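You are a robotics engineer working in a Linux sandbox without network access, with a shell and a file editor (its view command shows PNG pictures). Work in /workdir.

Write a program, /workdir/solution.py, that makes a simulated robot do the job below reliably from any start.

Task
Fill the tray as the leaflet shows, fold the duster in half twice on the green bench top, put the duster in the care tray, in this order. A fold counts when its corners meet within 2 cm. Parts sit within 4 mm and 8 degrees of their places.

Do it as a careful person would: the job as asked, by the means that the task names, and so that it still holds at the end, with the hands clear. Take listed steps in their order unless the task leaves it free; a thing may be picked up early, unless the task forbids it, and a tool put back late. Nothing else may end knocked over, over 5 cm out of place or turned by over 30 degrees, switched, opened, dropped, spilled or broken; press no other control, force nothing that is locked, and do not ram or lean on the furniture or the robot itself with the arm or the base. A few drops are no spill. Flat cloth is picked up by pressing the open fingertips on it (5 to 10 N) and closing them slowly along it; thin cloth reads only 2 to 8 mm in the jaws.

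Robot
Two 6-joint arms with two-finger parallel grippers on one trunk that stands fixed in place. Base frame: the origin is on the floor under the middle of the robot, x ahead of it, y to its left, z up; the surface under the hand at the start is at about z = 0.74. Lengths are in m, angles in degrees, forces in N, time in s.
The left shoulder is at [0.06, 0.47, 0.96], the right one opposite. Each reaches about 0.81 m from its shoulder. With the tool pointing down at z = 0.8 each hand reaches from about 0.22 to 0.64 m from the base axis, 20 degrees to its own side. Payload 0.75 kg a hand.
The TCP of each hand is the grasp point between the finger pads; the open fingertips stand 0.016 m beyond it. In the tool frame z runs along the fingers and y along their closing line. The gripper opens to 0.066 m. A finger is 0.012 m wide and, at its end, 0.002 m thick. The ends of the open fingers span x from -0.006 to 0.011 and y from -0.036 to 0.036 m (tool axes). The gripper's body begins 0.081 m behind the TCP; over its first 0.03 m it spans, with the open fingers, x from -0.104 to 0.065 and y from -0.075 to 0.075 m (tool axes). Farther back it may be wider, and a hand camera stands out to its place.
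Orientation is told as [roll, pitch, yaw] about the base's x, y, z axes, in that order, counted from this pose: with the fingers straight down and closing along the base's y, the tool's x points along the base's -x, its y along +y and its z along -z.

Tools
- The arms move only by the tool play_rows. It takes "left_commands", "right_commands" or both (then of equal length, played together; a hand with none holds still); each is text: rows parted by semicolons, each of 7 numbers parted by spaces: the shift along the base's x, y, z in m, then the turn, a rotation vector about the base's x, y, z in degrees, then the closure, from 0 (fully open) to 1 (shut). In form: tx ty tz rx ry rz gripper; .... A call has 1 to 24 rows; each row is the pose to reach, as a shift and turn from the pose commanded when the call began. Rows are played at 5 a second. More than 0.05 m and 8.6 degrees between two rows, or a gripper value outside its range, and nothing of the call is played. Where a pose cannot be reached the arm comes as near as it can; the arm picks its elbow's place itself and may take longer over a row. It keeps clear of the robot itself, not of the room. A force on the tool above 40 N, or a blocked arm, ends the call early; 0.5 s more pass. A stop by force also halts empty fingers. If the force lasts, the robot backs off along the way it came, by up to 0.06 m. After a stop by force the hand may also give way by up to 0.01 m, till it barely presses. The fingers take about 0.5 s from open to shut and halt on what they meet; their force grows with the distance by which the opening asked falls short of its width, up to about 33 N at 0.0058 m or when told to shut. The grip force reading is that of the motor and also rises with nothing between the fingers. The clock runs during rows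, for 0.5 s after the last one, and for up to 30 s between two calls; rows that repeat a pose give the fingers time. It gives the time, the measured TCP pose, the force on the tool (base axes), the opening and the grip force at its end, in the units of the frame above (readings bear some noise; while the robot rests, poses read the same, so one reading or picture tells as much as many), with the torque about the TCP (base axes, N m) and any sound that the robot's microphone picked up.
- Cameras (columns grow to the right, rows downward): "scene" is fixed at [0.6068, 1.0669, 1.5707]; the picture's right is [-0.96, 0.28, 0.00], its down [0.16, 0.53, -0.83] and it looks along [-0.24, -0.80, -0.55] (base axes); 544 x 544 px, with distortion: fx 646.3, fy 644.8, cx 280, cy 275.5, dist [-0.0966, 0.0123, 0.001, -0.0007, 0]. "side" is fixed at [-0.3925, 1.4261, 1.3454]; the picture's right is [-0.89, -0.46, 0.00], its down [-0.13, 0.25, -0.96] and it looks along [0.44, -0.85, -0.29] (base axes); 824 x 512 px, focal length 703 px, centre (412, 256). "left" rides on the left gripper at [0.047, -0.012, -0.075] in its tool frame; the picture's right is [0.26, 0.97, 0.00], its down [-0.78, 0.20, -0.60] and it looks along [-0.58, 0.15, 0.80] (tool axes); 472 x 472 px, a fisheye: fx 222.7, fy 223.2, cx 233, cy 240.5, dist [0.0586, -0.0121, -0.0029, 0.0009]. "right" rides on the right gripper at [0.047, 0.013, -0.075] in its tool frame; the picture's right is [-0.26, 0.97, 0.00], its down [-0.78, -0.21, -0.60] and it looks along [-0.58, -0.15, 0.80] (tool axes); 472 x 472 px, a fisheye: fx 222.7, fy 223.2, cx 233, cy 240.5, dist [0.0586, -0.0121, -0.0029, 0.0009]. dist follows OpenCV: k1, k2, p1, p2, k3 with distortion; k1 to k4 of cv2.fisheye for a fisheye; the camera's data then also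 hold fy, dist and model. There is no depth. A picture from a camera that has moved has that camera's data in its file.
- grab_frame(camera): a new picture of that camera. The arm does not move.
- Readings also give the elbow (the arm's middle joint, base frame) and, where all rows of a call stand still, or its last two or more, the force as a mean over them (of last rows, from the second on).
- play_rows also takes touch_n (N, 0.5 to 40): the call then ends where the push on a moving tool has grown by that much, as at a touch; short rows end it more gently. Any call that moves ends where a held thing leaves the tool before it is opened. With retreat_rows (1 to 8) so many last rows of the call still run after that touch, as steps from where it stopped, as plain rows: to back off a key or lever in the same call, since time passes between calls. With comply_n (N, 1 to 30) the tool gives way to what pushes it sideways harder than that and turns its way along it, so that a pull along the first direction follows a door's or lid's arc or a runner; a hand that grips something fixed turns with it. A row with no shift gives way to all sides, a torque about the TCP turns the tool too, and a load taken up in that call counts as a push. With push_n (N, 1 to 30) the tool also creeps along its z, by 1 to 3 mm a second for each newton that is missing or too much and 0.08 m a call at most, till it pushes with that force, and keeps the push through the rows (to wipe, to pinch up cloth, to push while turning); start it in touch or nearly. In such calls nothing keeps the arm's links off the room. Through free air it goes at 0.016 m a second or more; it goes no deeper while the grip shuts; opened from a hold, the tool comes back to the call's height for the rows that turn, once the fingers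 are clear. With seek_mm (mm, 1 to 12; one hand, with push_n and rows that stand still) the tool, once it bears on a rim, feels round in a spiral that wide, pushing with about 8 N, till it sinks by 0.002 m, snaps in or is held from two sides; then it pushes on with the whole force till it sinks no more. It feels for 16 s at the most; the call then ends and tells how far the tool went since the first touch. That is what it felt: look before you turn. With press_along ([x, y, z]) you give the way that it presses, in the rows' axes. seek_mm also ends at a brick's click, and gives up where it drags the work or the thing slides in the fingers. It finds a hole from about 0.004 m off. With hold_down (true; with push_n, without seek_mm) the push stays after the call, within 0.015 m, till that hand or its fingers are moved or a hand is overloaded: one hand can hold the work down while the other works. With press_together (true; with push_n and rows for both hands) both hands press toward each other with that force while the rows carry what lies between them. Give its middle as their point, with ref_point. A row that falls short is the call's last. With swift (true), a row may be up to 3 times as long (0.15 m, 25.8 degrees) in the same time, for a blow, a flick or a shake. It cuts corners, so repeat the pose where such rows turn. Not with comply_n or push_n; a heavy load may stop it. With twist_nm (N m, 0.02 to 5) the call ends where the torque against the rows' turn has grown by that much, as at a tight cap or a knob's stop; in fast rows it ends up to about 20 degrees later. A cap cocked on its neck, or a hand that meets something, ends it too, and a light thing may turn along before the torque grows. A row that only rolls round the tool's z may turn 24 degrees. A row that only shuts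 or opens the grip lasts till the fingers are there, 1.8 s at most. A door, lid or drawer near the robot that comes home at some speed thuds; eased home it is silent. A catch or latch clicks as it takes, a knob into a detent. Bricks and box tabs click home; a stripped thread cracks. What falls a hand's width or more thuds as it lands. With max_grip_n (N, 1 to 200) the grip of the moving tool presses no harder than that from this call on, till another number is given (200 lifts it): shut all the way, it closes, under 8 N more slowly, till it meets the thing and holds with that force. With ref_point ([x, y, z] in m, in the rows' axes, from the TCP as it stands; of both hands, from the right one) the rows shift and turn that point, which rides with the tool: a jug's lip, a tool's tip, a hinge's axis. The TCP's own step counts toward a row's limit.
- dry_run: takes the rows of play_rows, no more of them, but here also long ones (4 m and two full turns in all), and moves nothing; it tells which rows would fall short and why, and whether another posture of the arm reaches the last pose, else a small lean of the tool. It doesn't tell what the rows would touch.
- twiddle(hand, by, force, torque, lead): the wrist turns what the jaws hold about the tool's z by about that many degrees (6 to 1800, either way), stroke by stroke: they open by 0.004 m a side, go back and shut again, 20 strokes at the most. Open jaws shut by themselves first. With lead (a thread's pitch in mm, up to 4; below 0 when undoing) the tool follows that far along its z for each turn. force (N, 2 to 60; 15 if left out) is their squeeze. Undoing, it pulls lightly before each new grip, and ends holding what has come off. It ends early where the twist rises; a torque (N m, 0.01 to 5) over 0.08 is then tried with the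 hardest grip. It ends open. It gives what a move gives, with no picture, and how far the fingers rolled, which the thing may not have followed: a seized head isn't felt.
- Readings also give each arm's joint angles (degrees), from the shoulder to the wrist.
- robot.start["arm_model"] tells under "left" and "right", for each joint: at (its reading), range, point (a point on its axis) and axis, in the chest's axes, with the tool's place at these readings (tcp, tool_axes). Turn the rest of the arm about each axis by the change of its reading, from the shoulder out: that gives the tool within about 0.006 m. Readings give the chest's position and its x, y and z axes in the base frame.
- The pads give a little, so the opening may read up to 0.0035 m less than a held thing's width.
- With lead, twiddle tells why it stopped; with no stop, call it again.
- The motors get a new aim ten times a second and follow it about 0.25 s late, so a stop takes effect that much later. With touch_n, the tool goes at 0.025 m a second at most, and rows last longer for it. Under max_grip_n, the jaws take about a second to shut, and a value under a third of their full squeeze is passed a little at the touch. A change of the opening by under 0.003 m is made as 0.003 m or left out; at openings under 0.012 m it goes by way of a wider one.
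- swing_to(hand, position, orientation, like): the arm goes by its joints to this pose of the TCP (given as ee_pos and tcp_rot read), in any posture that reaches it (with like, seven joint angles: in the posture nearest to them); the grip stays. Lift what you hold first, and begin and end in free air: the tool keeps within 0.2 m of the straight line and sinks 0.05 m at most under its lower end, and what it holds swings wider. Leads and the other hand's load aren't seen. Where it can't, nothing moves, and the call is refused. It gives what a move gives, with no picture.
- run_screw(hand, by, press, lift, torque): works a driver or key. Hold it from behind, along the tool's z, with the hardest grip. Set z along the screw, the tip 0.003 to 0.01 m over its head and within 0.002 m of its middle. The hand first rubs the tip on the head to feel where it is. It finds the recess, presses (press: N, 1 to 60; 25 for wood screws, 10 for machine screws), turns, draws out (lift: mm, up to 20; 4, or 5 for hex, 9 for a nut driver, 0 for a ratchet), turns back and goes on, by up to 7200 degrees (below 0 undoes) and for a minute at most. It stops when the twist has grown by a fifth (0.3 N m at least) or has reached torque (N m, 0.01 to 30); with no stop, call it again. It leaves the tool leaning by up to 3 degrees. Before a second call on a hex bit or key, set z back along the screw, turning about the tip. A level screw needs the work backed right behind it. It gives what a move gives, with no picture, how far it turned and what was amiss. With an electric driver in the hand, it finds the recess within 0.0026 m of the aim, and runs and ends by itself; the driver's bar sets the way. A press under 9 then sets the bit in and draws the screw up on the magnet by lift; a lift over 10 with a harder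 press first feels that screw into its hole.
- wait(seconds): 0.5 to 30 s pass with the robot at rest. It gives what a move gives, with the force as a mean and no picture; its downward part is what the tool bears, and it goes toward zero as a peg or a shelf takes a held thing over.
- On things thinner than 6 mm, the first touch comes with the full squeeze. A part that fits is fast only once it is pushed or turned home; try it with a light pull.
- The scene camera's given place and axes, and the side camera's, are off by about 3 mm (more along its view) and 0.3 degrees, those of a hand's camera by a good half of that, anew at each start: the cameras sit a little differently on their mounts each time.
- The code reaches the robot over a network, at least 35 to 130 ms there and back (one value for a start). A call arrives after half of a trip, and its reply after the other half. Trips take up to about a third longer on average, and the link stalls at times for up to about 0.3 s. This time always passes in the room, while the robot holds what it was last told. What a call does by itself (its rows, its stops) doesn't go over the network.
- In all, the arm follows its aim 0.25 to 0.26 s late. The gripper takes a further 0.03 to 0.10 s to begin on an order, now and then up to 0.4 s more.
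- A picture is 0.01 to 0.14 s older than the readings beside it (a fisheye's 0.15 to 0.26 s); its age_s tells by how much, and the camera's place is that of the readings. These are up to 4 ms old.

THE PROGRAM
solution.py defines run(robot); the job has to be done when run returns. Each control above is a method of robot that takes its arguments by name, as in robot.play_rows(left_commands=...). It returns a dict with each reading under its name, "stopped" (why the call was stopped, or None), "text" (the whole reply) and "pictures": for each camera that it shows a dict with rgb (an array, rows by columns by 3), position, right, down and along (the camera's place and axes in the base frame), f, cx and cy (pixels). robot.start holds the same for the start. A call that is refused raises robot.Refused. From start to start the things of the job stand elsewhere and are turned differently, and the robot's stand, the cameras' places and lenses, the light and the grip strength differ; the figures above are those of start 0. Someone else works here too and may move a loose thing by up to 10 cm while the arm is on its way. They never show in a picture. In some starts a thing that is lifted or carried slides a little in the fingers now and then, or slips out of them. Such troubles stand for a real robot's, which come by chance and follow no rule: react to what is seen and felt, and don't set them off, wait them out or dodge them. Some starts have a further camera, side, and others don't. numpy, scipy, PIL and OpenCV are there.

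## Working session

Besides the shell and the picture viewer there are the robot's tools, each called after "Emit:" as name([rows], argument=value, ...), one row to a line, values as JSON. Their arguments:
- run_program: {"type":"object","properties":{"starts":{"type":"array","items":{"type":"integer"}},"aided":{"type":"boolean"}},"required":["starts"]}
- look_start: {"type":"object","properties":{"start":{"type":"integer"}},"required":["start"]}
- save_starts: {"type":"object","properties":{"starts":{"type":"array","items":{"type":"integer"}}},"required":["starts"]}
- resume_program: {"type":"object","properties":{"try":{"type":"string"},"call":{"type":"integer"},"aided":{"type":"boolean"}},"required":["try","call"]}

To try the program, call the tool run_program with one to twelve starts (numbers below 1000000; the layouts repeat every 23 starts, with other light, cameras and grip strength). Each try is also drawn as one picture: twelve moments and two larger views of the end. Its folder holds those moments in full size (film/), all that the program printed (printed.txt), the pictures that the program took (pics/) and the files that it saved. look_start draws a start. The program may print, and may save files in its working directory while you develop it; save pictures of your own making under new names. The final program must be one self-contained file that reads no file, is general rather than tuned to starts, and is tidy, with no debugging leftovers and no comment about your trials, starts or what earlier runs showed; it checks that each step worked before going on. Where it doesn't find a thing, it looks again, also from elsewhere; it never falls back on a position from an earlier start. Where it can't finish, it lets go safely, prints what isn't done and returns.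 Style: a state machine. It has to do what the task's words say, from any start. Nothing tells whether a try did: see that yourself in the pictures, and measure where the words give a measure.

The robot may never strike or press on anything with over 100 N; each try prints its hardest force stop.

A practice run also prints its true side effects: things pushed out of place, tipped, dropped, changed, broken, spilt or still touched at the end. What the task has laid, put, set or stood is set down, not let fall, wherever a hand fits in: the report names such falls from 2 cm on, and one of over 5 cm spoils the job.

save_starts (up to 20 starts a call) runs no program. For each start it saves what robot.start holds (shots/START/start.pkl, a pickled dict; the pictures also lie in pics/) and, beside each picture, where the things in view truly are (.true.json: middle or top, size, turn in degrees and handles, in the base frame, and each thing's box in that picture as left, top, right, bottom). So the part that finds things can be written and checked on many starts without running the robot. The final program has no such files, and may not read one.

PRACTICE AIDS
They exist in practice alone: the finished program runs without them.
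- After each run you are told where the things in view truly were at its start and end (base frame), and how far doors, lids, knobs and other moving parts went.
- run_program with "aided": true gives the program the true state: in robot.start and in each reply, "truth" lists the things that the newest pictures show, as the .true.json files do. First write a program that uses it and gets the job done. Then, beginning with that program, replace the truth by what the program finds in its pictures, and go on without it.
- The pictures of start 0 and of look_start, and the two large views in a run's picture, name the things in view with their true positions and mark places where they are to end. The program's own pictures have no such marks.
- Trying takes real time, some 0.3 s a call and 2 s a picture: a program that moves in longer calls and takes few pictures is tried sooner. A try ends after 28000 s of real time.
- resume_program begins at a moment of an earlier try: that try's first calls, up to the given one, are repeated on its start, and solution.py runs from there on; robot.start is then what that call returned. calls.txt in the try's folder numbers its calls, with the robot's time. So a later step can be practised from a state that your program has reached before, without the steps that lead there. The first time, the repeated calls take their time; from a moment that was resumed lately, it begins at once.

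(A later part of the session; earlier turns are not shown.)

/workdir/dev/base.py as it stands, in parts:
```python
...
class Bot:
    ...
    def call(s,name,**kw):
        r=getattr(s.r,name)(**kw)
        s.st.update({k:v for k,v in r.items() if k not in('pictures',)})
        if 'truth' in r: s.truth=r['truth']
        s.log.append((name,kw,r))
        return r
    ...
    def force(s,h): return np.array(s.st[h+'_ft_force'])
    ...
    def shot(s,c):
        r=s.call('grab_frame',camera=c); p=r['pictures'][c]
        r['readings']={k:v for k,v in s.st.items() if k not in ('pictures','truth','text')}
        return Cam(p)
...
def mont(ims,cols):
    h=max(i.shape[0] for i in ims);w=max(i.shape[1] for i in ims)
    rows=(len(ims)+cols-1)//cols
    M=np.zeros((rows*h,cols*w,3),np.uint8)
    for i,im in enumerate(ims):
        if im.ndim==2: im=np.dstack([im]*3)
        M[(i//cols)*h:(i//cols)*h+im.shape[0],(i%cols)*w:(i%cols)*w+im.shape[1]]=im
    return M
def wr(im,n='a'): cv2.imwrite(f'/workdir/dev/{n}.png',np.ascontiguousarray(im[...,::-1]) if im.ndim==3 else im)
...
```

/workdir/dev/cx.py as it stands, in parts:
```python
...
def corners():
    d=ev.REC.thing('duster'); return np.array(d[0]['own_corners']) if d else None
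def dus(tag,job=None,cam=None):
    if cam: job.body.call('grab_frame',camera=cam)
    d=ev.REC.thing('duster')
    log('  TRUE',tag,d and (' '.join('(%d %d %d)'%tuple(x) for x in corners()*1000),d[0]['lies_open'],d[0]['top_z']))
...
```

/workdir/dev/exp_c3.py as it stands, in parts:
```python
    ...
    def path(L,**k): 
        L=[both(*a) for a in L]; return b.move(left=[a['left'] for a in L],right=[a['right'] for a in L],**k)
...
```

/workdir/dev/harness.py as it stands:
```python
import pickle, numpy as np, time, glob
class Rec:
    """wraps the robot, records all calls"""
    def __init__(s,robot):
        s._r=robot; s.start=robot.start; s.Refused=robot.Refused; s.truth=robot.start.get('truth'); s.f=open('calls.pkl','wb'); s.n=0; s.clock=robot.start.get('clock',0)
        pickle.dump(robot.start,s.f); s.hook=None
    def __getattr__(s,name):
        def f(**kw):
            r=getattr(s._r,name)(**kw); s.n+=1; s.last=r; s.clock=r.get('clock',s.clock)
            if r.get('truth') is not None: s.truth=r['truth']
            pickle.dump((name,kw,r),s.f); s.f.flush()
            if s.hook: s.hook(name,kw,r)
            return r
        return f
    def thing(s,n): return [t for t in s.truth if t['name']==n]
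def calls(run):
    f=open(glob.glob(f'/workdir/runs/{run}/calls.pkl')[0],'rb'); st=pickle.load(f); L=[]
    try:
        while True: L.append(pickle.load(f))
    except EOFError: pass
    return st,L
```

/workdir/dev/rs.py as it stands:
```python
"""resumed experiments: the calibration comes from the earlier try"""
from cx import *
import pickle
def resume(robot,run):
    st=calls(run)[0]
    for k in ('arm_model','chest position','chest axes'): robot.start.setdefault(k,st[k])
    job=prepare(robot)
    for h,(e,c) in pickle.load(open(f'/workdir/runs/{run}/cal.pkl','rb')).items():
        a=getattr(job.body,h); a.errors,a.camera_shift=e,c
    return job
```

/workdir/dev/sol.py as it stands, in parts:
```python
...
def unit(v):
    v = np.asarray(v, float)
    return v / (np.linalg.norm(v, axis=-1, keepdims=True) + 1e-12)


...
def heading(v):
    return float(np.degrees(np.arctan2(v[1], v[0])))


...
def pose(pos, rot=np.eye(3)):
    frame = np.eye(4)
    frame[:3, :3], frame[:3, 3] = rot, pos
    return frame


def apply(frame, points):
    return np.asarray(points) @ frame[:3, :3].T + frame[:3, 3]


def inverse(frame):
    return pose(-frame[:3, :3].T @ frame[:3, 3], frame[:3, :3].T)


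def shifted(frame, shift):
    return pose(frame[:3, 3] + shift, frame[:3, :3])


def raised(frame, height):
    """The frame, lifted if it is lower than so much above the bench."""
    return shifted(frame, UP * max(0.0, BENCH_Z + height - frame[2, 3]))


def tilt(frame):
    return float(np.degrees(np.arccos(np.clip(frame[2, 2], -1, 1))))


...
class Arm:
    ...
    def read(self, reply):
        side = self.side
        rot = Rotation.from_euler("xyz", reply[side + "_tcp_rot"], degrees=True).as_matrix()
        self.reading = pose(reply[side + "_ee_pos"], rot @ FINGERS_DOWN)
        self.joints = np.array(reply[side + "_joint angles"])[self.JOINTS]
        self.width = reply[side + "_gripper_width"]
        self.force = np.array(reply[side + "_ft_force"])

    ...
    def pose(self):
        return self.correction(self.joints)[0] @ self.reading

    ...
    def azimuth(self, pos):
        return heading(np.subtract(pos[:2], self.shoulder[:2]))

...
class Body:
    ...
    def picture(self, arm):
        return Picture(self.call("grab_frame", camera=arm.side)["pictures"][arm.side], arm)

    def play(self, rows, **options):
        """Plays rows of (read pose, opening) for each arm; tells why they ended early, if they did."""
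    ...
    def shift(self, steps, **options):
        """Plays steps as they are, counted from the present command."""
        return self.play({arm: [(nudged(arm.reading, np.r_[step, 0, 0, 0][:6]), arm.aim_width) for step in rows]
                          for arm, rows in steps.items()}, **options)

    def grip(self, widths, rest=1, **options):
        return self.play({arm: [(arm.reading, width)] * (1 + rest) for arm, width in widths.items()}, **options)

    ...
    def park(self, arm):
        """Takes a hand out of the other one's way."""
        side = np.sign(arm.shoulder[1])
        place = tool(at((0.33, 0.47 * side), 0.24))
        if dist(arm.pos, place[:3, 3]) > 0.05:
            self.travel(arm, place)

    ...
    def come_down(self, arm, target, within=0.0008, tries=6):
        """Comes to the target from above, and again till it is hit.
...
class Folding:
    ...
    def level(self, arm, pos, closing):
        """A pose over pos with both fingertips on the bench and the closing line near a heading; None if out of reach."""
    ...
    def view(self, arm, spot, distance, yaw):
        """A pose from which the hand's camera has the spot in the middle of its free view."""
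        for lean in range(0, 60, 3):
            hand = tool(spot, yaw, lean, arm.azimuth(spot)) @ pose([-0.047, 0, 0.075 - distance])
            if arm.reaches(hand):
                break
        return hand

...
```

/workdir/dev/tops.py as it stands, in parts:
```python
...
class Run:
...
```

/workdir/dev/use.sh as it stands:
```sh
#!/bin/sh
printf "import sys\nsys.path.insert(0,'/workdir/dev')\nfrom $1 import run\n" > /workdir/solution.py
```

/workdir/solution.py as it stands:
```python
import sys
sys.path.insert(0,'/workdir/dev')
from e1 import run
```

```bash
cd /workdir; cat runs/015_start5/log.txt | grep -v stop | cut -c1-150; cat > dev/zoom.py <<'EOF'
"""zoom.py cols run cam x0 x1 y0 y1 [first last]"""
import sys
from harness import *
from base import *
cols=int(sys.argv[1]); st,L=calls(sys.argv[2].replace('s','_start')); cam=sys.argv[3]; x0,x1,y0,y1=map(int,sys.argv[4:8]); a,b=map(int,(sys.argv[8:] or [0,9999])); ims=[]
for i,(n,k,r) in enumerate(L):
    if n=='grab_frame' and k['camera']==cam and a<=i+1<=b:
        s=1600/cols/(x1-x0); im=cv2.resize(r['pictures'][cam]['rgb'][y0:y1,x0:x1][::-1,::-1] if 0 else r['pictures'][cam]['rgb'][y0:y1,x0:x1],None,fx=s,fy=s,interpolation=cv2.INTER_CUBIC)
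        cv2.putText(im,str(i+1),(3,14),0,0.5,(255,0,255),2); ims.append(im)
wr(mont(ims,cols))
EOF
cd dev; python3 zoom.py 8 015s5 right 150 350 40 240
```

```text
1 253   TRUE before ('(307 165 741) (559 134 760) (546 -131 747) (304 -124 741)', 0.87, 0.765)
3 260    come_down [-0.8175  0.2268  0.0435  0.0023  0.0445 -0.1436]
5 261 scoop touch w 30.4 [313.2834 153.0662 757.8626] [ 0.4 -0.9  3.9]
7 263 closing w 18.2 [312.9816 153.7508 758.0505] [-0.1  0.5  4.6]
9 264 closing w 10.1 [313.8807 152.7631 757.9773] [-0.5  0.   7.3]
11 266 closing w 0.0 [313.5682 153.2573 758.1568] [-0.5  0.3  3.7]
13 268 lifted w 0.0 [309.3985 156.8605 785.1199] [ 0.7 -1.4 -2.1]
13 268   TRUE lifted ('(300 164 741) (554 138 760) (545 -129 746) (304 -124 741)', 0.88, 0.765)
16 271 opened w 11.9 [309.8185 155.7582 758.2508] [ 0.1 -0.5  2.5]
18 273 wiped w 11.9 [274.6817 157.3836 780.3985] [ 1.6 -2.4 -0.9]
20 274 away w 11.9 [272.4559 160.0192 836.3426] [ 0.  -0.8 -1.4]
20 274   TRUE after ('(302 164 741) (554 137 760) (545 -129 746) (304 -124 741)', 0.87, 0.765)
21 274   TRUE before ('(302 164 741) (554 137 760) (545 -129 746) (304 -124 741)', 0.87, 0.765)
24 282    come_down [-1.092   0.5501 -0.5451  0.0007 -0.1559  0.1523]
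26 283 ridge touch w 23.8 [317.9034 152.7882 757.9684] [0.6 0.  3. ]
28 285 closing w 14.7 [317.7996 152.9907 758.0624] [-0.7  1.7  7. ]
30 287 closing w 6.6 [318.8046 152.286  757.9897] [-0.2 -0.2  6.5]
32 289 closing w 1.4 [319.3219 151.3947 758.2199] [-0.1  0.4  9.4]
34 291 lifted w 1.4 [314.8441 157.284  785.8349] [ 1.3 -0.9 -1.3]
34 291   TRUE lifted ('(309 163 781) (545 147 760) (535 -119 745) (295 -113 741)', 0.86, 0.781)
37 295 opened w 11.5 [318.6005 152.2767 758.083 ] [-0.5  0.7  1.9]
39 296 wiped w 11.5 [283.7656 151.997  778.5176] [ 1.6 -3.2 -1.8]
41 297 away w 11.5 [281.1386 155.832  836.7743] [ 0.3 -0.4 -1.7]
41 297   TRUE after ('(293 162 755) (539 150 760) (536 -118 746) (296 -117 741)', 0.88, 0.765)
42 297   TRUE before ('(293 162 755) (539 150 760) (536 -118 746) (296 -117 741)', 0.88, 0.765)
45 305    come_down [-0.5494 -0.3055  0.0131  0.0855 -0.0074 -0.2381]
47 306 scoop small touch w 21.7 [295.0367 150.0537 758.0087] [ 0.5 -0.2  4.7]
49 308 closing w 12.9 [296.0306 149.3495 758.136 ] [-1.1  1.9  8.9]
51 311 closing w 7.3 [294.9131 148.6417 758.2326] [-1.8  0.9  5.7]
53 313 closing w 1.8 [295.7172 148.4255 758.0404] [-0.4  0.9  5.7]
55 314 lifted w 1.8 [291.4334 153.7281 785.0796] [ 0.9 -0.9 -1.2]
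55 314   TRUE lifted ('(286 168 782) (525 158 760) (530 -109 746) (288 -112 741)', 0.86, 0.782)
58 318 opened w 11.5 [295.0056 148.9409 758.227 ] [ 1.1 -1.5  1.4]
60 320 wiped w 11.5 [259.0636 152.1674 779.4487] [ 1.7 -2.1 -1.4]
62 321 away w 11.5 [256.405  154.5914 838.8187] [-0.8  0.3 -2.3]
62 321   TRUE after ('(281 168 754) (525 158 760) (530 -109 746) (288 -113 741)', 0.86, 0.765)
```

View /workdir/dev/a.png

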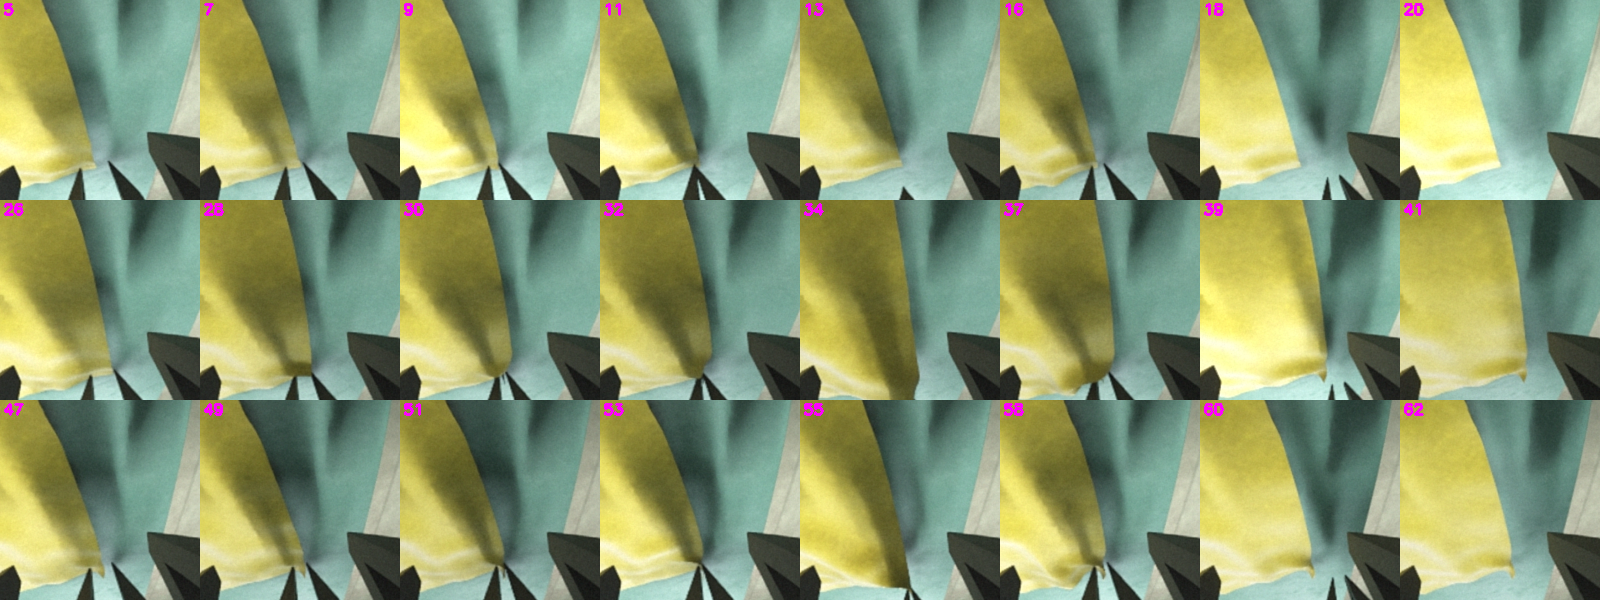

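```bash
cd /workdir/dev; python3 - <<'EOF'
from harness import *
from base import *
st,L=calls('015_start5'); ims=[]
for i in (26,28,30,32,37,39,41,47,49,51,53,58,60,62):
    im=L[i-1][2]['pictures']['right']['rgb'][170:240,215:305][::-1,::-1]
    im=cv2.resize(np.ascontiguousarray(im),None,fx=3.5,fy=3.5,interpolation=cv2.INTER_CUBIC); cv2.putText(im,str(i),(3,14),0,0.5,(255,0,255),2); ims.append(im)
wr(mont(ims,5))
EOF
```

```text
(no output)
```

View /workdir/dev/a.png

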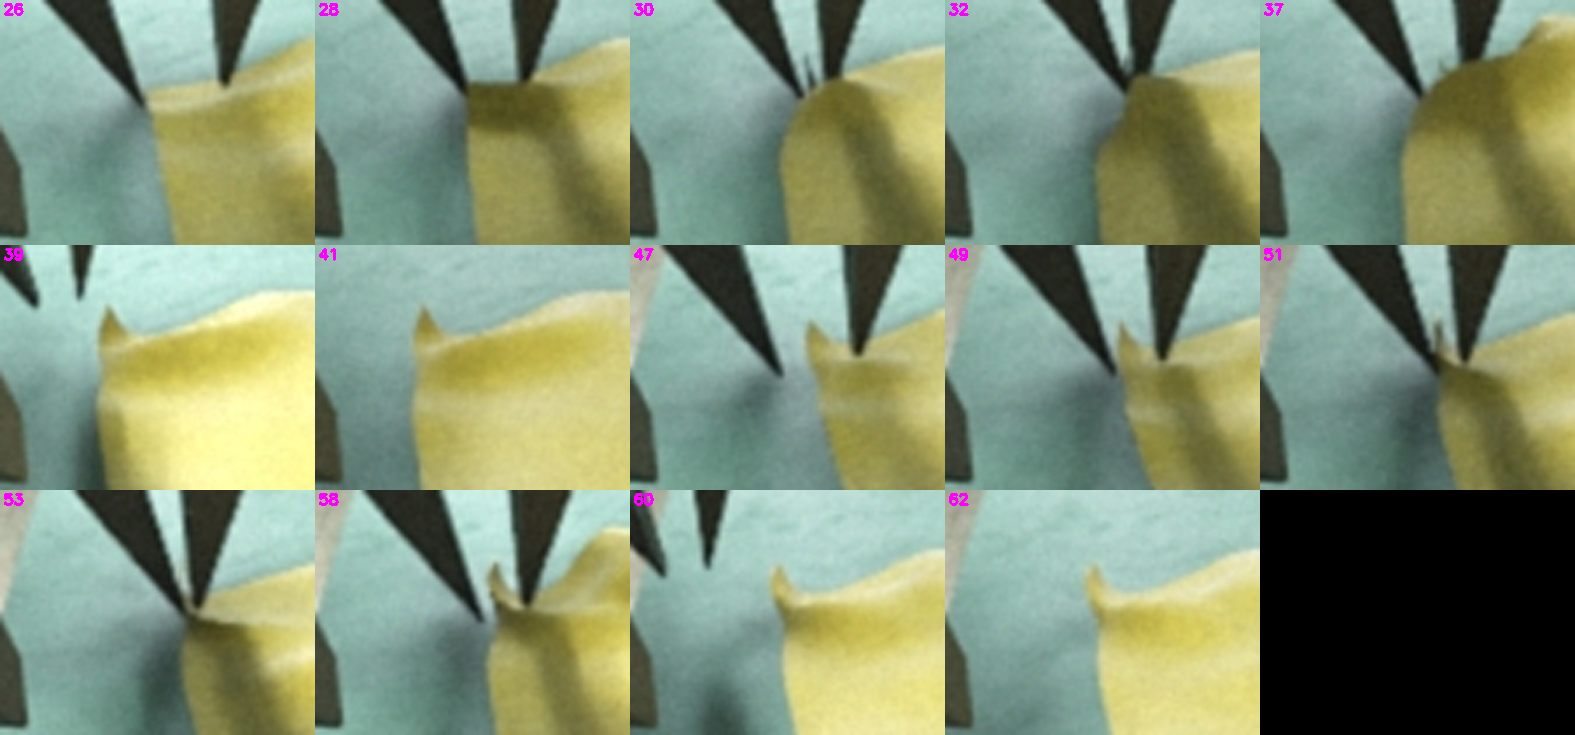

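```bash
cd /workdir; cat > dev/e2.py <<'EOF'
from rs import *
def run(robot):
    job=resume(robot,'014_start5'); b=job.body; f=job.folding; L,R=b.left,b.right
    def tr(t): dus(t,job,'scene'); return corners()
    def touch(arm,h,w):
        b.go({arm:[raised(arm.pose,0.08),(shifted(h,UP*0.04),w)]},rest=1)
        b.come_down(arm,shifted(h,UP*0.014),within=0.002,tries=3)
        b.shift({arm:[-UP*d for d in np.arange(0.005,0.04,0.005)]},touch_n=4)
    def close(arm):
        for _ in range(3):
            if not b.play({arm:[(arm.reading,x) for x in np.r_[np.linspace(arm.width,0,9)[1:],0]]},push_n=6): break
    def peek(arm,p):
        b.go({arm:[raised(arm.pose,0.08),(f.view(arm,at(p),0.15,arm.azimuth(p)),FULL_OPEN)]},rest=2); b.picture(arm)
    c=tr('start'); m=c.mean(0)
    for arm,i,mode in ((L,1,'hover'),(R,2,'press')):
        u=unit((c[i]-m)*[1,1,0]); peek(arm,c[i]); h=f.level(arm,at(c[i]-0.035*u),heading(u))
        if mode=='hover':
            b.go({arm:[(shifted(h,UP*0.04),0)]},rest=1); b.come_down(arm,shifted(h,UP*0.004)); log('z',apply(arm.pose,[0,0,TIP])*1e3)
            b.shift({arm:[u*d for d in np.arange(0.008,0.085,0.008)]})
        else:
            touch(arm,h,0); b.shift({arm:[u*d for d in np.arange(0.008,0.085,0.008)]},push_n=1.5)
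        log('z',apply(arm.pose,[0,0,TIP])*1e3,arm.force); b.shift({arm:[UP*0.03,UP*0.06]}); c2=tr(mode); peek(arm,c2[i]); b.park(arm)
    for arm,i in ((L,0),(R,3)):
        for w,inset,diag in ((0.03,0.008,1),(0.036,0.005,0)):
            c=tr('before'); u=unit((c[i]-c.mean(0))*[1,1,0]); d=u if diag else np.array([-1.,0,0])
            p=at(c[i]-d*(inset+w/2)-(0 if diag else 0.014*np.sign(u[1])*np.array([0,1,0]))); h=f.level(arm,p,heading(d)); h=h@pose([-0.0035,0,0])
            touch(arm,h,w); close(arm); b.shift({arm:[UP*0.01,UP*0.03,UP*0.05]}); log('width %.1f'%(arm.width*1e3),apply(arm.pose,[0.0035,0,TIP])*1e3); tr('lifted')
            b.shift({arm:[-UP*d for d in np.arange(0.005,0.07,0.005)]},touch_n=3)
            if arm is L:
                b.play({arm:[(arm.reading,x) for x in np.linspace(0,w+0.01,7)[1:]]},push_n=2)
            else:
                b.grip({arm:0.008}); b.shift({arm:[d*s+UP*0.002 for s in np.arange(0.008,0.05,0.008)]})
            log('z',apply(arm.pose,[0,0,TIP])*1e3,arm.force)
            b.shift({arm:[UP*0.03,UP*0.06]}); c=tr('after'); peek(arm,c[i])
        b.park(arm)
EOF
dev/use.sh e2
```

```text
(no output)
```

Emit:
resume_program(try="014_start5", call=114, aided=true)

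```text
start 5: the program ran to its end; ended at 403 s after 82 calls; force stops 0; side effects: none; picture: runs/016_start5/film.png
truly, at the start (base frame, m): wax tin middle [0.328, 0.086, 0.755], turned -137.0 degrees; oil bottle middle [0.344, 0.163, 0.782], turned -65.0 degrees; cork sanding block middle [0.467, 0.436, 0.757], turned -168.0 degrees; filler stick middle [0.378, 0.436, 0.766], turned -162.0 degrees; filler stick middle [0.29, 0.248, 0.766], turned 22.0 degrees; duster middle [0.551, 0.197, 0.758], its own corners [[0.481, 0.305, 0.747], [0.525, 0.213, 0.741], [0.676, 0.129, 0.741], [0.496, 0.192, 0.764]], 21% lying open; green bench top top [0.608, -0.05, 0.74], turned -90.0 degrees; care tray top [0.391, -0.375, 0.744], turned -90.0 degrees
truly, at the end (base frame, m): duster middle [0.376, 0.027, 0.742], its own corners [[0.268, 0.194, 0.741], [0.506, 0.132, 0.76], [0.453, -0.13, 0.745], [0.225, -0.087, 0.742]], 87% lying open; green bench top top [0.608, -0.05, 0.74], turned -90.0 degrees; care tray top [0.391, -0.375, 0.744], turned -90.0 degrees; care tray middle [0.428, -0.375, 0.755], turned -90.0 degrees
```

```bash
cd /workdir; cat runs/016_start5/log.txt | grep -v "stop\|come_down" | cut -c1-150; cd dev;  python3 - <<'EOF'
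from harness import *
from base import *
st,L=calls('016_start5'); ims=[]
for i,(n,k,r) in enumerate(L):
  if n=='grab_frame' and k['camera']!='scene':
    im=r['pictures'][k['camera']]['rgb'][20:220,130:330][::-1,::-1]
    im=cv2.resize(np.ascontiguousarray(im),None,fx=2,fy=2,interpolation=cv2.INTER_CUBIC); cv2.putText(im,str(i+1),(3,14),0,0.5,(255,0,255),2); ims.append(im)
wr(mont(ims,4))
EOF
```

```text
1 253   TRUE start ('(307 165 741) (559 134 760) (546 -131 747) (304 -124 741)', 0.87, 0.765)
6 262 z [534.2087 110.0867 743.3958]
7 265 z [589.2839 160.5251 743.8755] [-4.7  2.2  4.9]
9 266   TRUE hover ('(362 226 741) (611 186 760) (587 -81 746) (346 -62 741)', 0.88, 0.765)
18 283 z [ 567.8942 -153.8178  740.3511] [-10.4  -3.3   6.8]
20 284   TRUE press ('(362 226 741) (611 186 760) (587 -81 746) (346 -62 741)', 0.88, 0.765)
24 291   TRUE before ('(362 226 741) (611 186 760) (587 -81 746) (346 -62 741)', 0.88, 0.765)
30 307 width 0.0 [372.1949 207.9218 779.7257]
31 307   TRUE lifted ('(361 225 741) (607 189 760) (583 -76 746) (344 -60 741)', 0.88, 0.765)
33 312 z [381.8471 204.3112 742.5452] [ 1.1 -0.5  2.8]
35 313   TRUE after ('(349 242 741) (600 198 760) (571 -65 746) (333 -47 741)', 0.89, 0.765)
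38 316   TRUE before ('(349 242 741) (600 198 760) (571 -65 746) (333 -47 741)', 0.89, 0.765)
43 331 width 1.8 [368.5839 230.4654 778.79  ]
44 331   TRUE lifted ('(363 242 777) (581 215 760) (564 -51 745) (323 -33 741)', 0.84, 0.788)
46 341 z [376.126  221.6705 742.3894] [-0.4  0.5  2.4]
48 342   TRUE after ('(341 245 741) (581 215 760) (564 -51 746) (324 -38 741)', 0.87, 0.765)
52 348   TRUE before ('(341 245 741) (581 215 760) (564 -51 746) (324 -38 741)', 0.87, 0.765)
58 365 width 2.1 [338.9567 -24.6231 769.1441]
59 365   TRUE lifted ('(322 232 741) (565 204 760) (553 -61 745) (336 -31 764)', 0.86, 0.784)
62 371 z [308.3541 -51.04   740.5375] [1.2 3.1 2.1]
64 372   TRUE after ('(283 196 741) (527 172 760) (517 -95 745) (295 -68 784)', 0.86, 0.803)
67 376   TRUE before ('(283 196 741) (527 171 760) (517 -95 746) (286 -81 741)', 0.88, 0.765)
73 390 width 1.8 [307.0024 -71.4003 772.0544]
74 390   TRUE lifted ('(272 186 741) (518 160 760) (500 -107 746) (293 -88 761)', 0.84, 0.787)
77 396 z [263.7687 -64.3286 740.1651] [2.7 3.  1.9]
79 397   TRUE after ('(268 194 741) (506 132 760) (453 -130 745) (225 -87 742)', 0.87, 0.765)
```

View /workdir/dev/a.png

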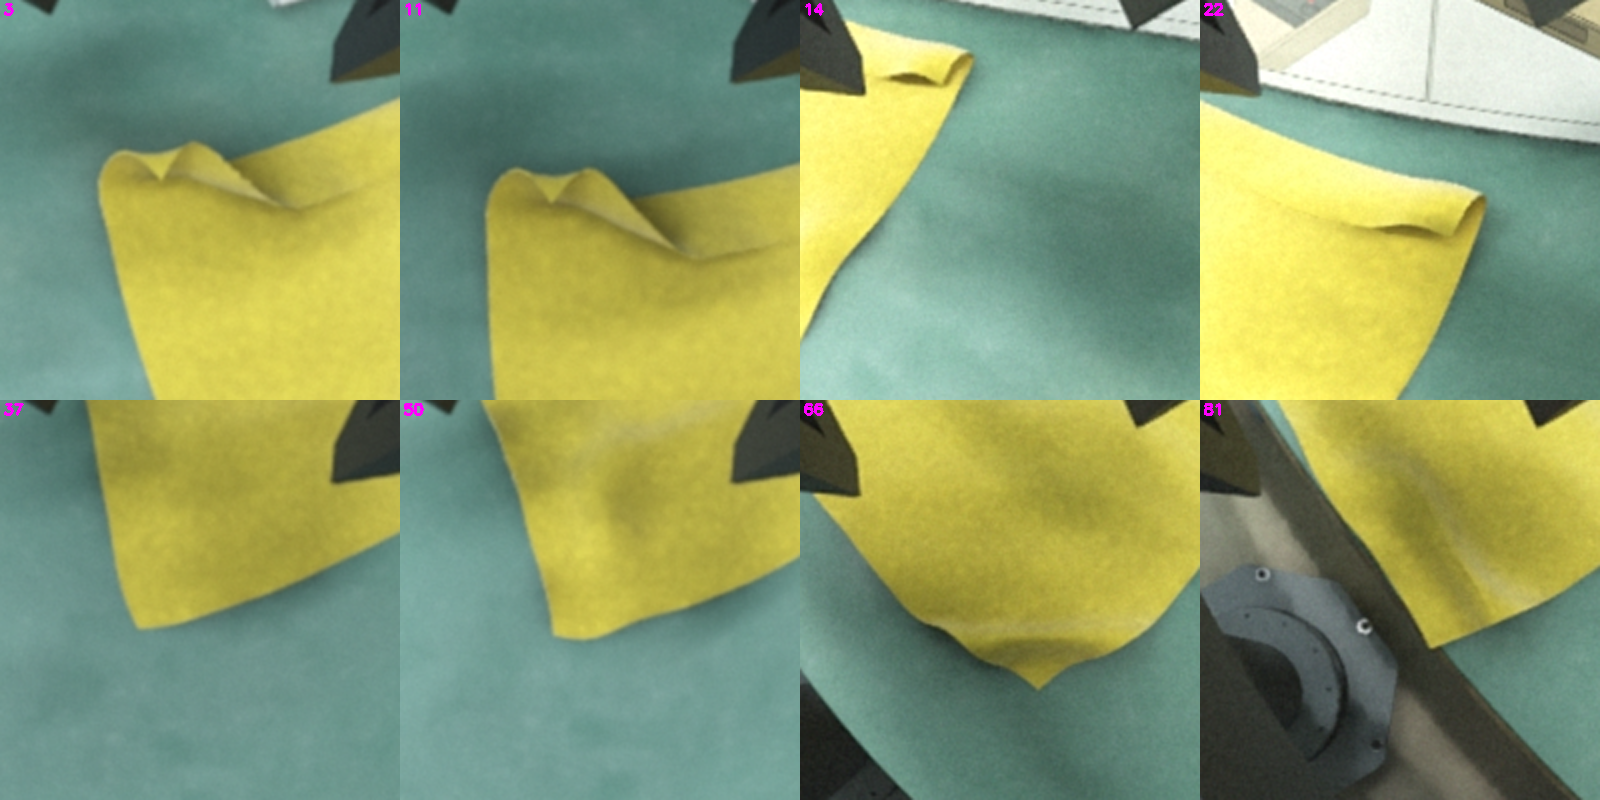

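```bash
cd /workdir/dev; cat > pins.py <<'EOF'
from tops import *
import glob,os
np.set_printoptions(precision=1,suppress=True,linewidth=200)
def pinches(run):
    R=Run(run); truth=None; cur=None
    for i,(n,k,r) in enumerate(R.L):
        d=[t for t in r.get('truth') or [] if t['name']=='duster']
        if d and n=='grab_frame': truth=np.array(d[0]['own_corners'])
        if 'push_n' in k:
            a=R.arms['left' if 'left_commands' in k else 'right']
            if cur is None: cur=dict(i=i,a=a,h=a.pose,w=a.width,t=r['clock'],stops=0,c=truth,f=a.force[2],t0=last)
            cur['stops']+=bool(r['stopped'])
        if 'left_ee_pos' in r:
            for a in R.arms.values(): a.read(r)
            last=r['clock']
        if 'push_n' in k: cur['h2']=cur['a'].pose; cur['t']=last; cur['w2']=cur['a'].width
        elif cur:
            h=cur['h']; q=apply(inverse(h),cur['c'])*1e3; q=q[np.linalg.norm(q[:,:2],axis=1).argmin()]
            tips=apply(h,[[0.0035,s*cur['w']/2,TIP] for s in (np.sign(q[1]),-np.sign(q[1]))])[:,2]*1e3-740
            print(run[9:],cur['i'],cur['a'].side[0],'lean %2.0f'%(180-tilt(h)),'corner x %5.1f out %5.1f'%(q[0]-3.5,cur['w']*500-abs(q[1])),'z outer/inner',tips,'f %.0f'%cur['f'],'drift',apply(inverse(h),cur['h2'][:3,3])*1e3,'t %.1f'%(cur['t']-cur['t0']),cur['stops'],'w %.1f %.1f'%(cur['w2']*1e3,cur['a'].width*1e3),'MISS' if cur['a'].width<0.0005 else '')
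            cur=None
if __name__=='__main__':
    for d in sorted(glob.glob('/workdir/runs/%s_*'%sys.argv[1])): pinches(os.path.basename(d))
EOF
python3 pins.py 014
```

```text
0 59 l lean  1 corner x  -0.2 out  -9.7 z outer/inner [4.1 4.5] f 4 drift [-2.  -2.5  0.3] t 8.3 0 w 3.5 3.5 
0 76 l lean  1 corner x -61.3 out -21.2 z outer/inner [4.  4.4] f 4 drift [-0.2  5.1  0.3] t 4.1 0 w 2.3 2.3 
0 89 l lean  0 corner x  44.2 out -37.5 z outer/inner [4.2 4.1] f 5 drift [-4.4 -1.5  0.3] t 10.7 1 w 2.1 2.1 
0 95 r lean  1 corner x -10.5 out   3.0 z outer/inner [4.  3.3] f 4 drift [-1.1  3.1  0.1] t 2.8 0 w 0.0 0.0 MISS
0 106 l lean  0 corner x  -5.4 out   0.4 z outer/inner [2.8 2.6] f 4 drift [-0.5  1.7  0.1] t 7.2 0 w 2.5 1.6 
0 112 r lean  0 corner x  -1.1 out   1.2 z outer/inner [4.4 4.3] f 4 drift [-1.4  4.1  0.5] t 7.6 0 w 2.3 2.1 
0 129 l lean  0 corner x  -2.7 out  -3.6 z outer/inner [2.2 2.5] f 4 drift [-0.6  3.4 -0.3] t 2.8 0 w 1.6 1.6 
0 134 r lean  0 corner x  -6.2 out   1.5 z outer/inner [2.7 2.9] f 5 drift [-0.5 -4.1  0. ] t 2.8 0 w 1.6 1.6 
12 58 l lean 32 corner x -15.7 out   0.4 z outer/inner [4.9 4.9] f 4 drift [-8.7  4.7  5.8] t 4.2 0 w 0.0 0.0 MISS
12 72 l lean 35 corner x -17.2 out   5.4 z outer/inner [5.3 5.3] f 1 drift [-24.3  10.7  -5.8] t 3.7 0 w 0.0 0.0 MISS
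12 84 l lean 29 corner x -18.8 out  13.3 z outer/inner [4.6 4.6] f 2 drift [-21.7   4.3  -5.4] t 3.3 0 w 0.0 0.0 MISS
12 97 l lean  0 corner x  -5.6 out   8.9 z outer/inner [3.5 3.8] f 3 drift [-4.2 -1.5  0.1] t 8.8 0 w 1.6 1.4 
12 110 l lean  0 corner x -10.3 out  19.7 z outer/inner [2.4 2.7] f 2 drift [-3.8 -3.2  0.1] t 8.2 0 w 2.7 2.2 
12 116 r lean 14 corner x   7.2 out  -2.9 z outer/inner [3.5 3.6] f 3 drift [-6.2 -0.6  1.4] t 3.0 0 w 0.0 0.0 MISS
12 127 l lean  1 corner x -14.3 out   8.0 z outer/inner [2.1 2.5] f 4 drift [-3.7 -3.   0.1] t 8.3 0 w 1.9 1.9 
12 133 r lean 24 corner x   6.4 out  -3.6 z outer/inner [3.9 4.3] f 3 drift [-9.6 -2.9  3.7] t 9.4 0 w 1.9 1.9 
12 152 l lean 32 corner x -105.7 out  19.6 z outer/inner [5.  4.8] f 2 drift [-13.8  -4.3   9.2] t 4.5 0 w 1.6 1.6 
12 166 l lean  0 corner x  -5.1 out  11.0 z outer/inner [3.1 3.2] f 4 drift [-0.7 -2.3  0.2] t 8.3 0 w 2.2 2.2 
12 182 l lean  1 corner x   5.1 out  -2.4 z outer/inner [2.4 2.2] f 4 drift [-4.3 -3.   0.4] t 5.2 0 w 1.6 1.6 
12 196 r lean  1 corner x -11.5 out  -2.4 z outer/inner [3.2 3.9] f 4 drift [-1.   3.7  0. ] t 4.7 0 w 2.2 2.2 
12 212 l lean  1 corner x  28.3 out -31.9 z outer/inner [1.7 1.3] f 4 drift [-1.1  2.3 -0.1] t 8.6 0 w 1.9 1.9 
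12 217 r lean  0 corner x   5.5 out  -3.4 z outer/inner [3.5 3.5] f 4 drift [-3.8  0.5 -0.1] t 9.1 0 w 1.9 1.9 
12 231 l lean  0 corner x  -0.0 out   7.6 z outer/inner [1.8 2. ] f 3 drift [-0.  -1.2  0.4] t 4.1 0 w 1.9 1.9 
12 236 r lean  0 corner x  24.5 out  15.6 z outer/inner [2.7 2.8] f 4 drift [-1.3 -3.8 -0.4] t 7.8 0 w 1.6 1.6 
13 58 l lean  0 corner x   4.4 out  -3.7 z outer/inner [5.7 5.9] f 3 drift [-3.3 -2.   0.3] t 4.0 0 w 0.0 0.0 MISS
13 70 l lean 30 corner x  -5.3 out   8.2 z outer/inner [9.1 9.2] f 4 drift [-10.1   4.    6.2] t 3.8 0 w 1.7 1.7 
13 83 l lean  1 corner x -10.3 out  17.3 z outer/inner [6.9 6.6] f 5 drift [-2.2  1.6 -0.3] t 4.6 0 w 2.4 2.4 
13 88 r lean  1 corner x  -2.8 out   4.0 z outer/inner [2.4 2.5] f 3 drift [-1.8  1.4  0. ] t 13.4 0 w 1.5 1.5 
13 104 l lean  0 corner x  36.4 out  -6.1 z outer/inner [7.2 6.9] f 4 drift [-1.4 -4.8  0.5] t 4.4 0 w 2.7 2.6 
13 122 r lean  0 corner x  -6.0 out   7.9 z outer/inner [4.2 4. ] f 4 drift [-0.7  3.   0.3] t 5.4 0 w 3.4 3.4 
13 137 l lean  0 corner x   2.1 out   1.8 z outer/inner [5.6 5.5] f 2 drift [-0.5 -3.   0.1] t 3.0 0 w 7.8 7.7 
13 150 l lean  1 corner x  -6.9 out  15.0 z outer/inner [4.4 4.9] f 4 drift [-1.1 -2.9  0. ] t 8.7 0 w 3.4 3.2 
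13 155 r lean  0 corner x  29.8 out -38.6 z outer/inner [4.7 4.5] f 3 drift [ 0.1 -1.4  0.1] t 8.5 0 w 3.1 3.1 
16 60 l lean 38 corner x  -9.9 out  17.4 z outer/inner [4.9 5. ] f 2 drift [-9.4 -0.6  7.2] t 6.1 0 w 7.9 1.9 
16 78 l lean  0 corner x  10.4 out   0.7 z outer/inner [2.4 2.4] f 4 drift [-2.2 -2.3 -0.1] t 9.2 0 w 3.8 1.9 
16 84 r lean  1 corner x  -6.8 out  -5.5 z outer/inner [-0.   0.3] f 3 drift [-1.2 -4.6 -0.3] t 5.1 0 w 0.0 0.0 MISS
16 100 l lean  1 corner x  15.3 out   4.6 z outer/inner [1.8 2.3] f 5 drift [-1.7 -0.1 -0.2] t 12.8 0 w 4.3 2.2 
16 113 l lean  0 corner x   2.8 out  -0.6 z outer/inner [2.1 2.3] f 4 drift [-1.4 -1.7  0.1] t 3.1 0 w 1.9 1.9 
16 118 r lean 18 corner x  -1.3 out   7.1 z outer/inner [2.1 2.1] f 2 drift [-8.4 -2.4  3. ] t 8.3 0 w 1.7 1.7 
16 138 l lean  8 corner x  38.0 out -101.2 z outer/inner [2.6 2.4] f 3 drift [-5.3 -2.5  0.5] t 8.9 0 w 1.7 1.7 
16 152 l lean  0 corner x  -1.8 out  -2.5 z outer/inner [1.7 1.7] f 3 drift [-0.6 -1.7 -0.1] t 5.1 0 w 1.9 1.9 
16 169 r lean  0 corner x  -6.3 out  18.6 z outer/inner [1.4 1.2] f 2 drift [-1.1  1.7  0.4] t 8.8 0 w 2.4 2.4 
16 186 l lean  0 corner x -50.4 out -15.8 z outer/inner [2.1 2.1] f 3 drift [-1.3 -3.4 -0.1] t 6.9 1 w 1.9 1.9 
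16 202 r lean  0 corner x -29.0 out  15.7 z outer/inner [2.9 2.9] f 0 drift [-1.4  4.3  2.3] t 4.1 0 w 1.9 1.9 
16 220 r lean  0 corner x -29.9 out -44.6 z outer/inner [1.  0.9] f 3 drift [-2.6  0.1 -0.1] t 13.5 0 w 1.9 1.9 
16 233 l lean  0 corner x  20.6 out  16.3 z outer/inner [2.4 2.4] f 3 drift [-0.4  2.9 -0.1] t 7.9 0 w 9.6 2.2 
16 238 r lean  0 corner x  -2.9 out   4.6 z outer/inner [-0.1 -0.2] f 1 drift [-0.5 -1.9  0.1] t 4.2 0 w 1.9 1.9 
18 58 l lean 26 corner x  -6.7 out   7.6 z outer/inner [4.  3.9] f 4 drift [-5.7  6.3  2.6] t 4.9 0 w 0.0 0.0 MISS
18 71 l lean 24 corner x  -9.5 out   6.1 z outer/inner [3.5 3.9] f 0 drift [-9.4  5.   3.9] t 4.7 0 w 1.8 1.8 
18 84 l lean  0 corner x   3.8 out   8.3 z outer/inner [2.3 2.2] f 4 drift [-2.9  0.5 -0.1] t 8.2 0 w 2.4 2.2 
18 89 r lean  0 corner x -25.7 out -28.2 z outer/inner [1.4 1.3] f 2 drift [-1.3 -2.   0.1] t 3.6 0 w 1.6 1.6 
2 58 l lean  0 corner x  12.0 out   2.5 z outer/inner [4.1 4.5] f 4 drift [-4.9 -6.3  0.2] t 7.5 1 w 1.6 1.6 
2 77 r lean  0 corner x   0.1 out   4.8 z outer/inner [1.5 1.6] f 2 drift [-2.9  2.3 -0.2] t 13.2 0 w 1.6 1.6 
2 90 l lean 25 corner x  21.2 out -42.9 z outer/inner [4.9 5.1] f 4 drift [-8.9  3.3  4.1] t 7.8 0 w 2.4 2.4 
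2 95 r lean  0 corner x   1.1 out   8.3 z outer/inner [1.9 1.8] f 3 drift [-2.5  0.3  0.1] t 8.3 0 w 3.5 1.6 
2 109 l lean  3 corner x   4.1 out  -4.1 z outer/inner [2.1 2.3] f 5 drift [-3.9  1.   0. ] t 9.1 0 w 2.2 2.2 
2 115 r lean 21 corner x   2.8 out  10.3 z outer/inner [3.2 3.3] f 4 drift [-9.1  0.6  3.3] t 8.2 0 w 1.9 1.9 
2 134 l lean 12 corner x  36.4 out -47.4 z outer/inner [3.4 3.5] f 3 drift [-4.6 -2.5  0.7] t 3.7 0 w 10.5 10.5 
2 148 l lean 20 corner x   2.0 out   0.4 z outer/inner [3.6 3.6] f 3 drift [-8.7 -2.8  2.8] t 7.8 0 w 0.0 0.0 MISS
2 161 r lean 22 corner x   7.1 out   3.0 z outer/inner [4.  3.8] f 3 drift [-5.1  2.8  2.2] t 8.1 0 w 1.4 0.0 MISS
2 174 r lean 18 corner x   8.0 out   2.8 z outer/inner [3.2 3.5] f 3 drift [-3.9  2.6  1.2] t 4.0 0 w 2.2 2.2 
2 187 l lean  0 corner x   7.4 out  -0.1 z outer/inner [3.  3.3] f 4 drift [-1.4 -2.7  0.1] t 8.3 0 w 2.7 2.4 
2 193 r lean  0 corner x   6.1 out -22.6 z outer/inner [2.5 2.8] f 2 drift [-3.4 -0.5 -0. ] t 11.4 0 w 2.4 1.9 
2 207 l lean  0 corner x  -2.1 out  -1.8 z outer/inner [2.4 2.5] f 4 drift [ 0.   2.1 -0. ] t 7.2 0 w 2.2 1.9 
2 213 r lean  0 corner x   0.6 out   0.3 z outer/inner [1.3 1.6] f 4 drift [ 0.4  1.5 -0.1] t 9.6 0 w 2.7 2.2 
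2 231 l lean 10 corner x  -0.5 out  10.0 z outer/inner [2.6 2.7] f 2 drift [-7.2  1.1  1.1] t 9.0 0 w 1.6 1.6 
2 236 r lean  8 corner x   4.4 out  16.3 z outer/inner [2.3 2.4] f 4 drift [-3.9  2.4  0.4] t 8.1 0 w 1.9 1.9 
2 255 l lean 14 corner x -22.2 out  17.2 z outer/inner [3.6 3.8] f 2 drift [-5.5  1.3  1.4] t 8.0 0 w 2.4 2.4 
2 261 r lean 16 corner x   2.5 out  16.1 z outer/inner [3.5 3.3] f 3 drift [-7.   2.   1.8] t 8.4 0 w 6.2 1.9 
5 59 l lean  0 corner x  -2.8 out  -7.8 z outer/inner [4.4 4.5] f 4 drift [-1.4 -2.8 -0. ] t 8.6 0 w 3.8 2.8 
5 75 l lean  0 corner x  32.9 out   5.4 z outer/inner [2.9 3. ] f 3 drift [-2.7  2.2 -0. ] t 9.1 0 w 1.8 1.8 
5 81 r lean 10 corner x -86.2 out -49.8 z outer/inner [1.5 1.6] f 4 drift [-6.5 -3.6  1.3] t 8.6 0 w 1.4 1.4 
5 95 l lean  0 corner x  -3.2 out  -5.0 z outer/inner [2.2 2.3] f 2 drift [-0.3  0.4 -0.1] t 9.2 0 w 1.8 1.8 
5 101 r lean  0 corner x  -0.7 out   1.3 z outer/inner [0.9 0.8] f 0 drift [-0.2  6.   0.1] t 4.2 0 w 1.8 1.4 
5 118 l lean 10 corner x  -1.1 out  10.6 z outer/inner [3.7 3.7] f 2 drift [-5.9  1.   0.9] t 3.4 0 w 1.8 1.8 
5 124 r lean  8 corner x   3.7 out  16.2 z outer/inner [1.5 1.5] f 4 drift [-5.2 -2.3  0.5] t 13.0 0 w 0.0 0.0 MISS
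5 138 l lean  1 corner x  -4.5 out  -6.7 z outer/inner [1.3 1.9] f 4 drift [-0.4  2.8 -0.3] t 4.6 0 w 1.8 1.8 
5 143 r lean  0 corner x  -3.4 out  -1.2 z outer/inner [0.  0.2] f 3 drift [ 0.2 -4.7 -0.3] t 7.4 0 w 2.1 2.1 
9 61 l lean  6 corner x   9.2 out   4.8 z outer/inner [4.2 4.1] f 5 drift [-0.8 -2.3  0.1] t 2.9 0 w 0.0 0.0 MISS
9 73 r lean 24 corner x  -5.2 out   3.4 z outer/inner [3.6 3.8] f 4 drift [-7.6 -4.3  3.1] t 3.8 0 w 0.0 0.0 MISS
9 86 r lean  0 corner x  -3.8 out  -3.2 z outer/inner [1.4 1.4] f 3 drift [-3.  -4.3  0.1] t 4.0 0 w 2.0 2.0 
9 100 r lean  0 corner x  13.1 out  12.1 z outer/inner [1.5 1.3] f 2 drift [-2.8  1.4  0.2] t 3.6 0 w 11.0 11.0 
9 117 r lean  1 corner x   7.4 out   4.1 z outer/inner [1.4 1.7] f 5 drift [-0.9  2.4 -0.1] t 7.8 0 w 2.3 2.0 
9 131 l lean  0 corner x  -1.4 out   1.8 z outer/inner [2.7 2.6] f 3 drift [-0.2 -4.4  0. ] t 3.2 0 w 1.7 1.4 
9 145 r lean  0 corner x  -5.0 out   3.0 z outer/inner [1.1 1.3] f 2 drift [-2.   3.5 -0. ] t 7.8 0 w 2.6 2.3 
9 156 l lean  0 corner x -15.9 out -10.7 z outer/inner [2.  2.3] f 4 drift [-3.4 -0.6 -0.1] t 7.4 0 w 2.0 2.0 
9 169 l lean  1 corner x  29.3 out -33.7 z outer/inner [3.7 4. ] f 4 drift [-1.6  2.7  0. ] t 8.1 0 w 3.5 1.7 
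9 183 l lean  0 corner x  -3.7 out   6.2 z outer/inner [3.3 3.4] f 2 drift [-2.2  3.1 -0.1] t 7.6 0 w 4.3 1.4 
9 197 l lean  0 corner x   2.5 out   4.4 z outer/inner [2.3 2.1] f 3 drift [-0.  -1.7 -0.3] t 2.8 0 w 1.7 1.7 
9 210 l lean  0 corner x  -2.6 out   4.1 z outer/inner [2.5 2.8] f 5 drift [-0.6 -1.8 -0.2] t 8.2 0 w 4.9 2.0 
9 216 r lean  9 corner x  78.7 out -52.9 z outer/inner [3.5 3.7] f 4 drift [-3.5 -0.2  0.6] t 2.4 0 w 1.7 1.7 
9 230 l lean  2 corner x   6.1 out   9.8 z outer/inner [2.8 3. ] f 4 drift [-1.1 -2.  -0.2] t 8.0 0 w 2.9 2.3 
9 235 r lean  6 corner x  88.6 out -49.0 z outer/inner [2.  2.1] f -0 drift [-3.8 -2.8  0.4] t 3.7 0 w 2.0 1.7 
9 250 l lean  1 corner x   4.0 out  12.6 z outer/inner [3.7 3.7] f 1 drift [-3.9 -1.6  0.3] t 7.2 0 w 3.5 2.3 
9 255 r lean  4 corner x  85.5 out -59.5 z outer/inner [1.9 2.1] f 2 drift [-3.3 -1.5  0.5] t 4.2 0 w 2.0 2.0 
9 271 l lean  1 corner x  -5.6 out  19.7 z outer/inner [3.2 3. ] f 4 drift [-3.5 -0.6  0.1] t 3.6 0 w 2.3 2.3 
```

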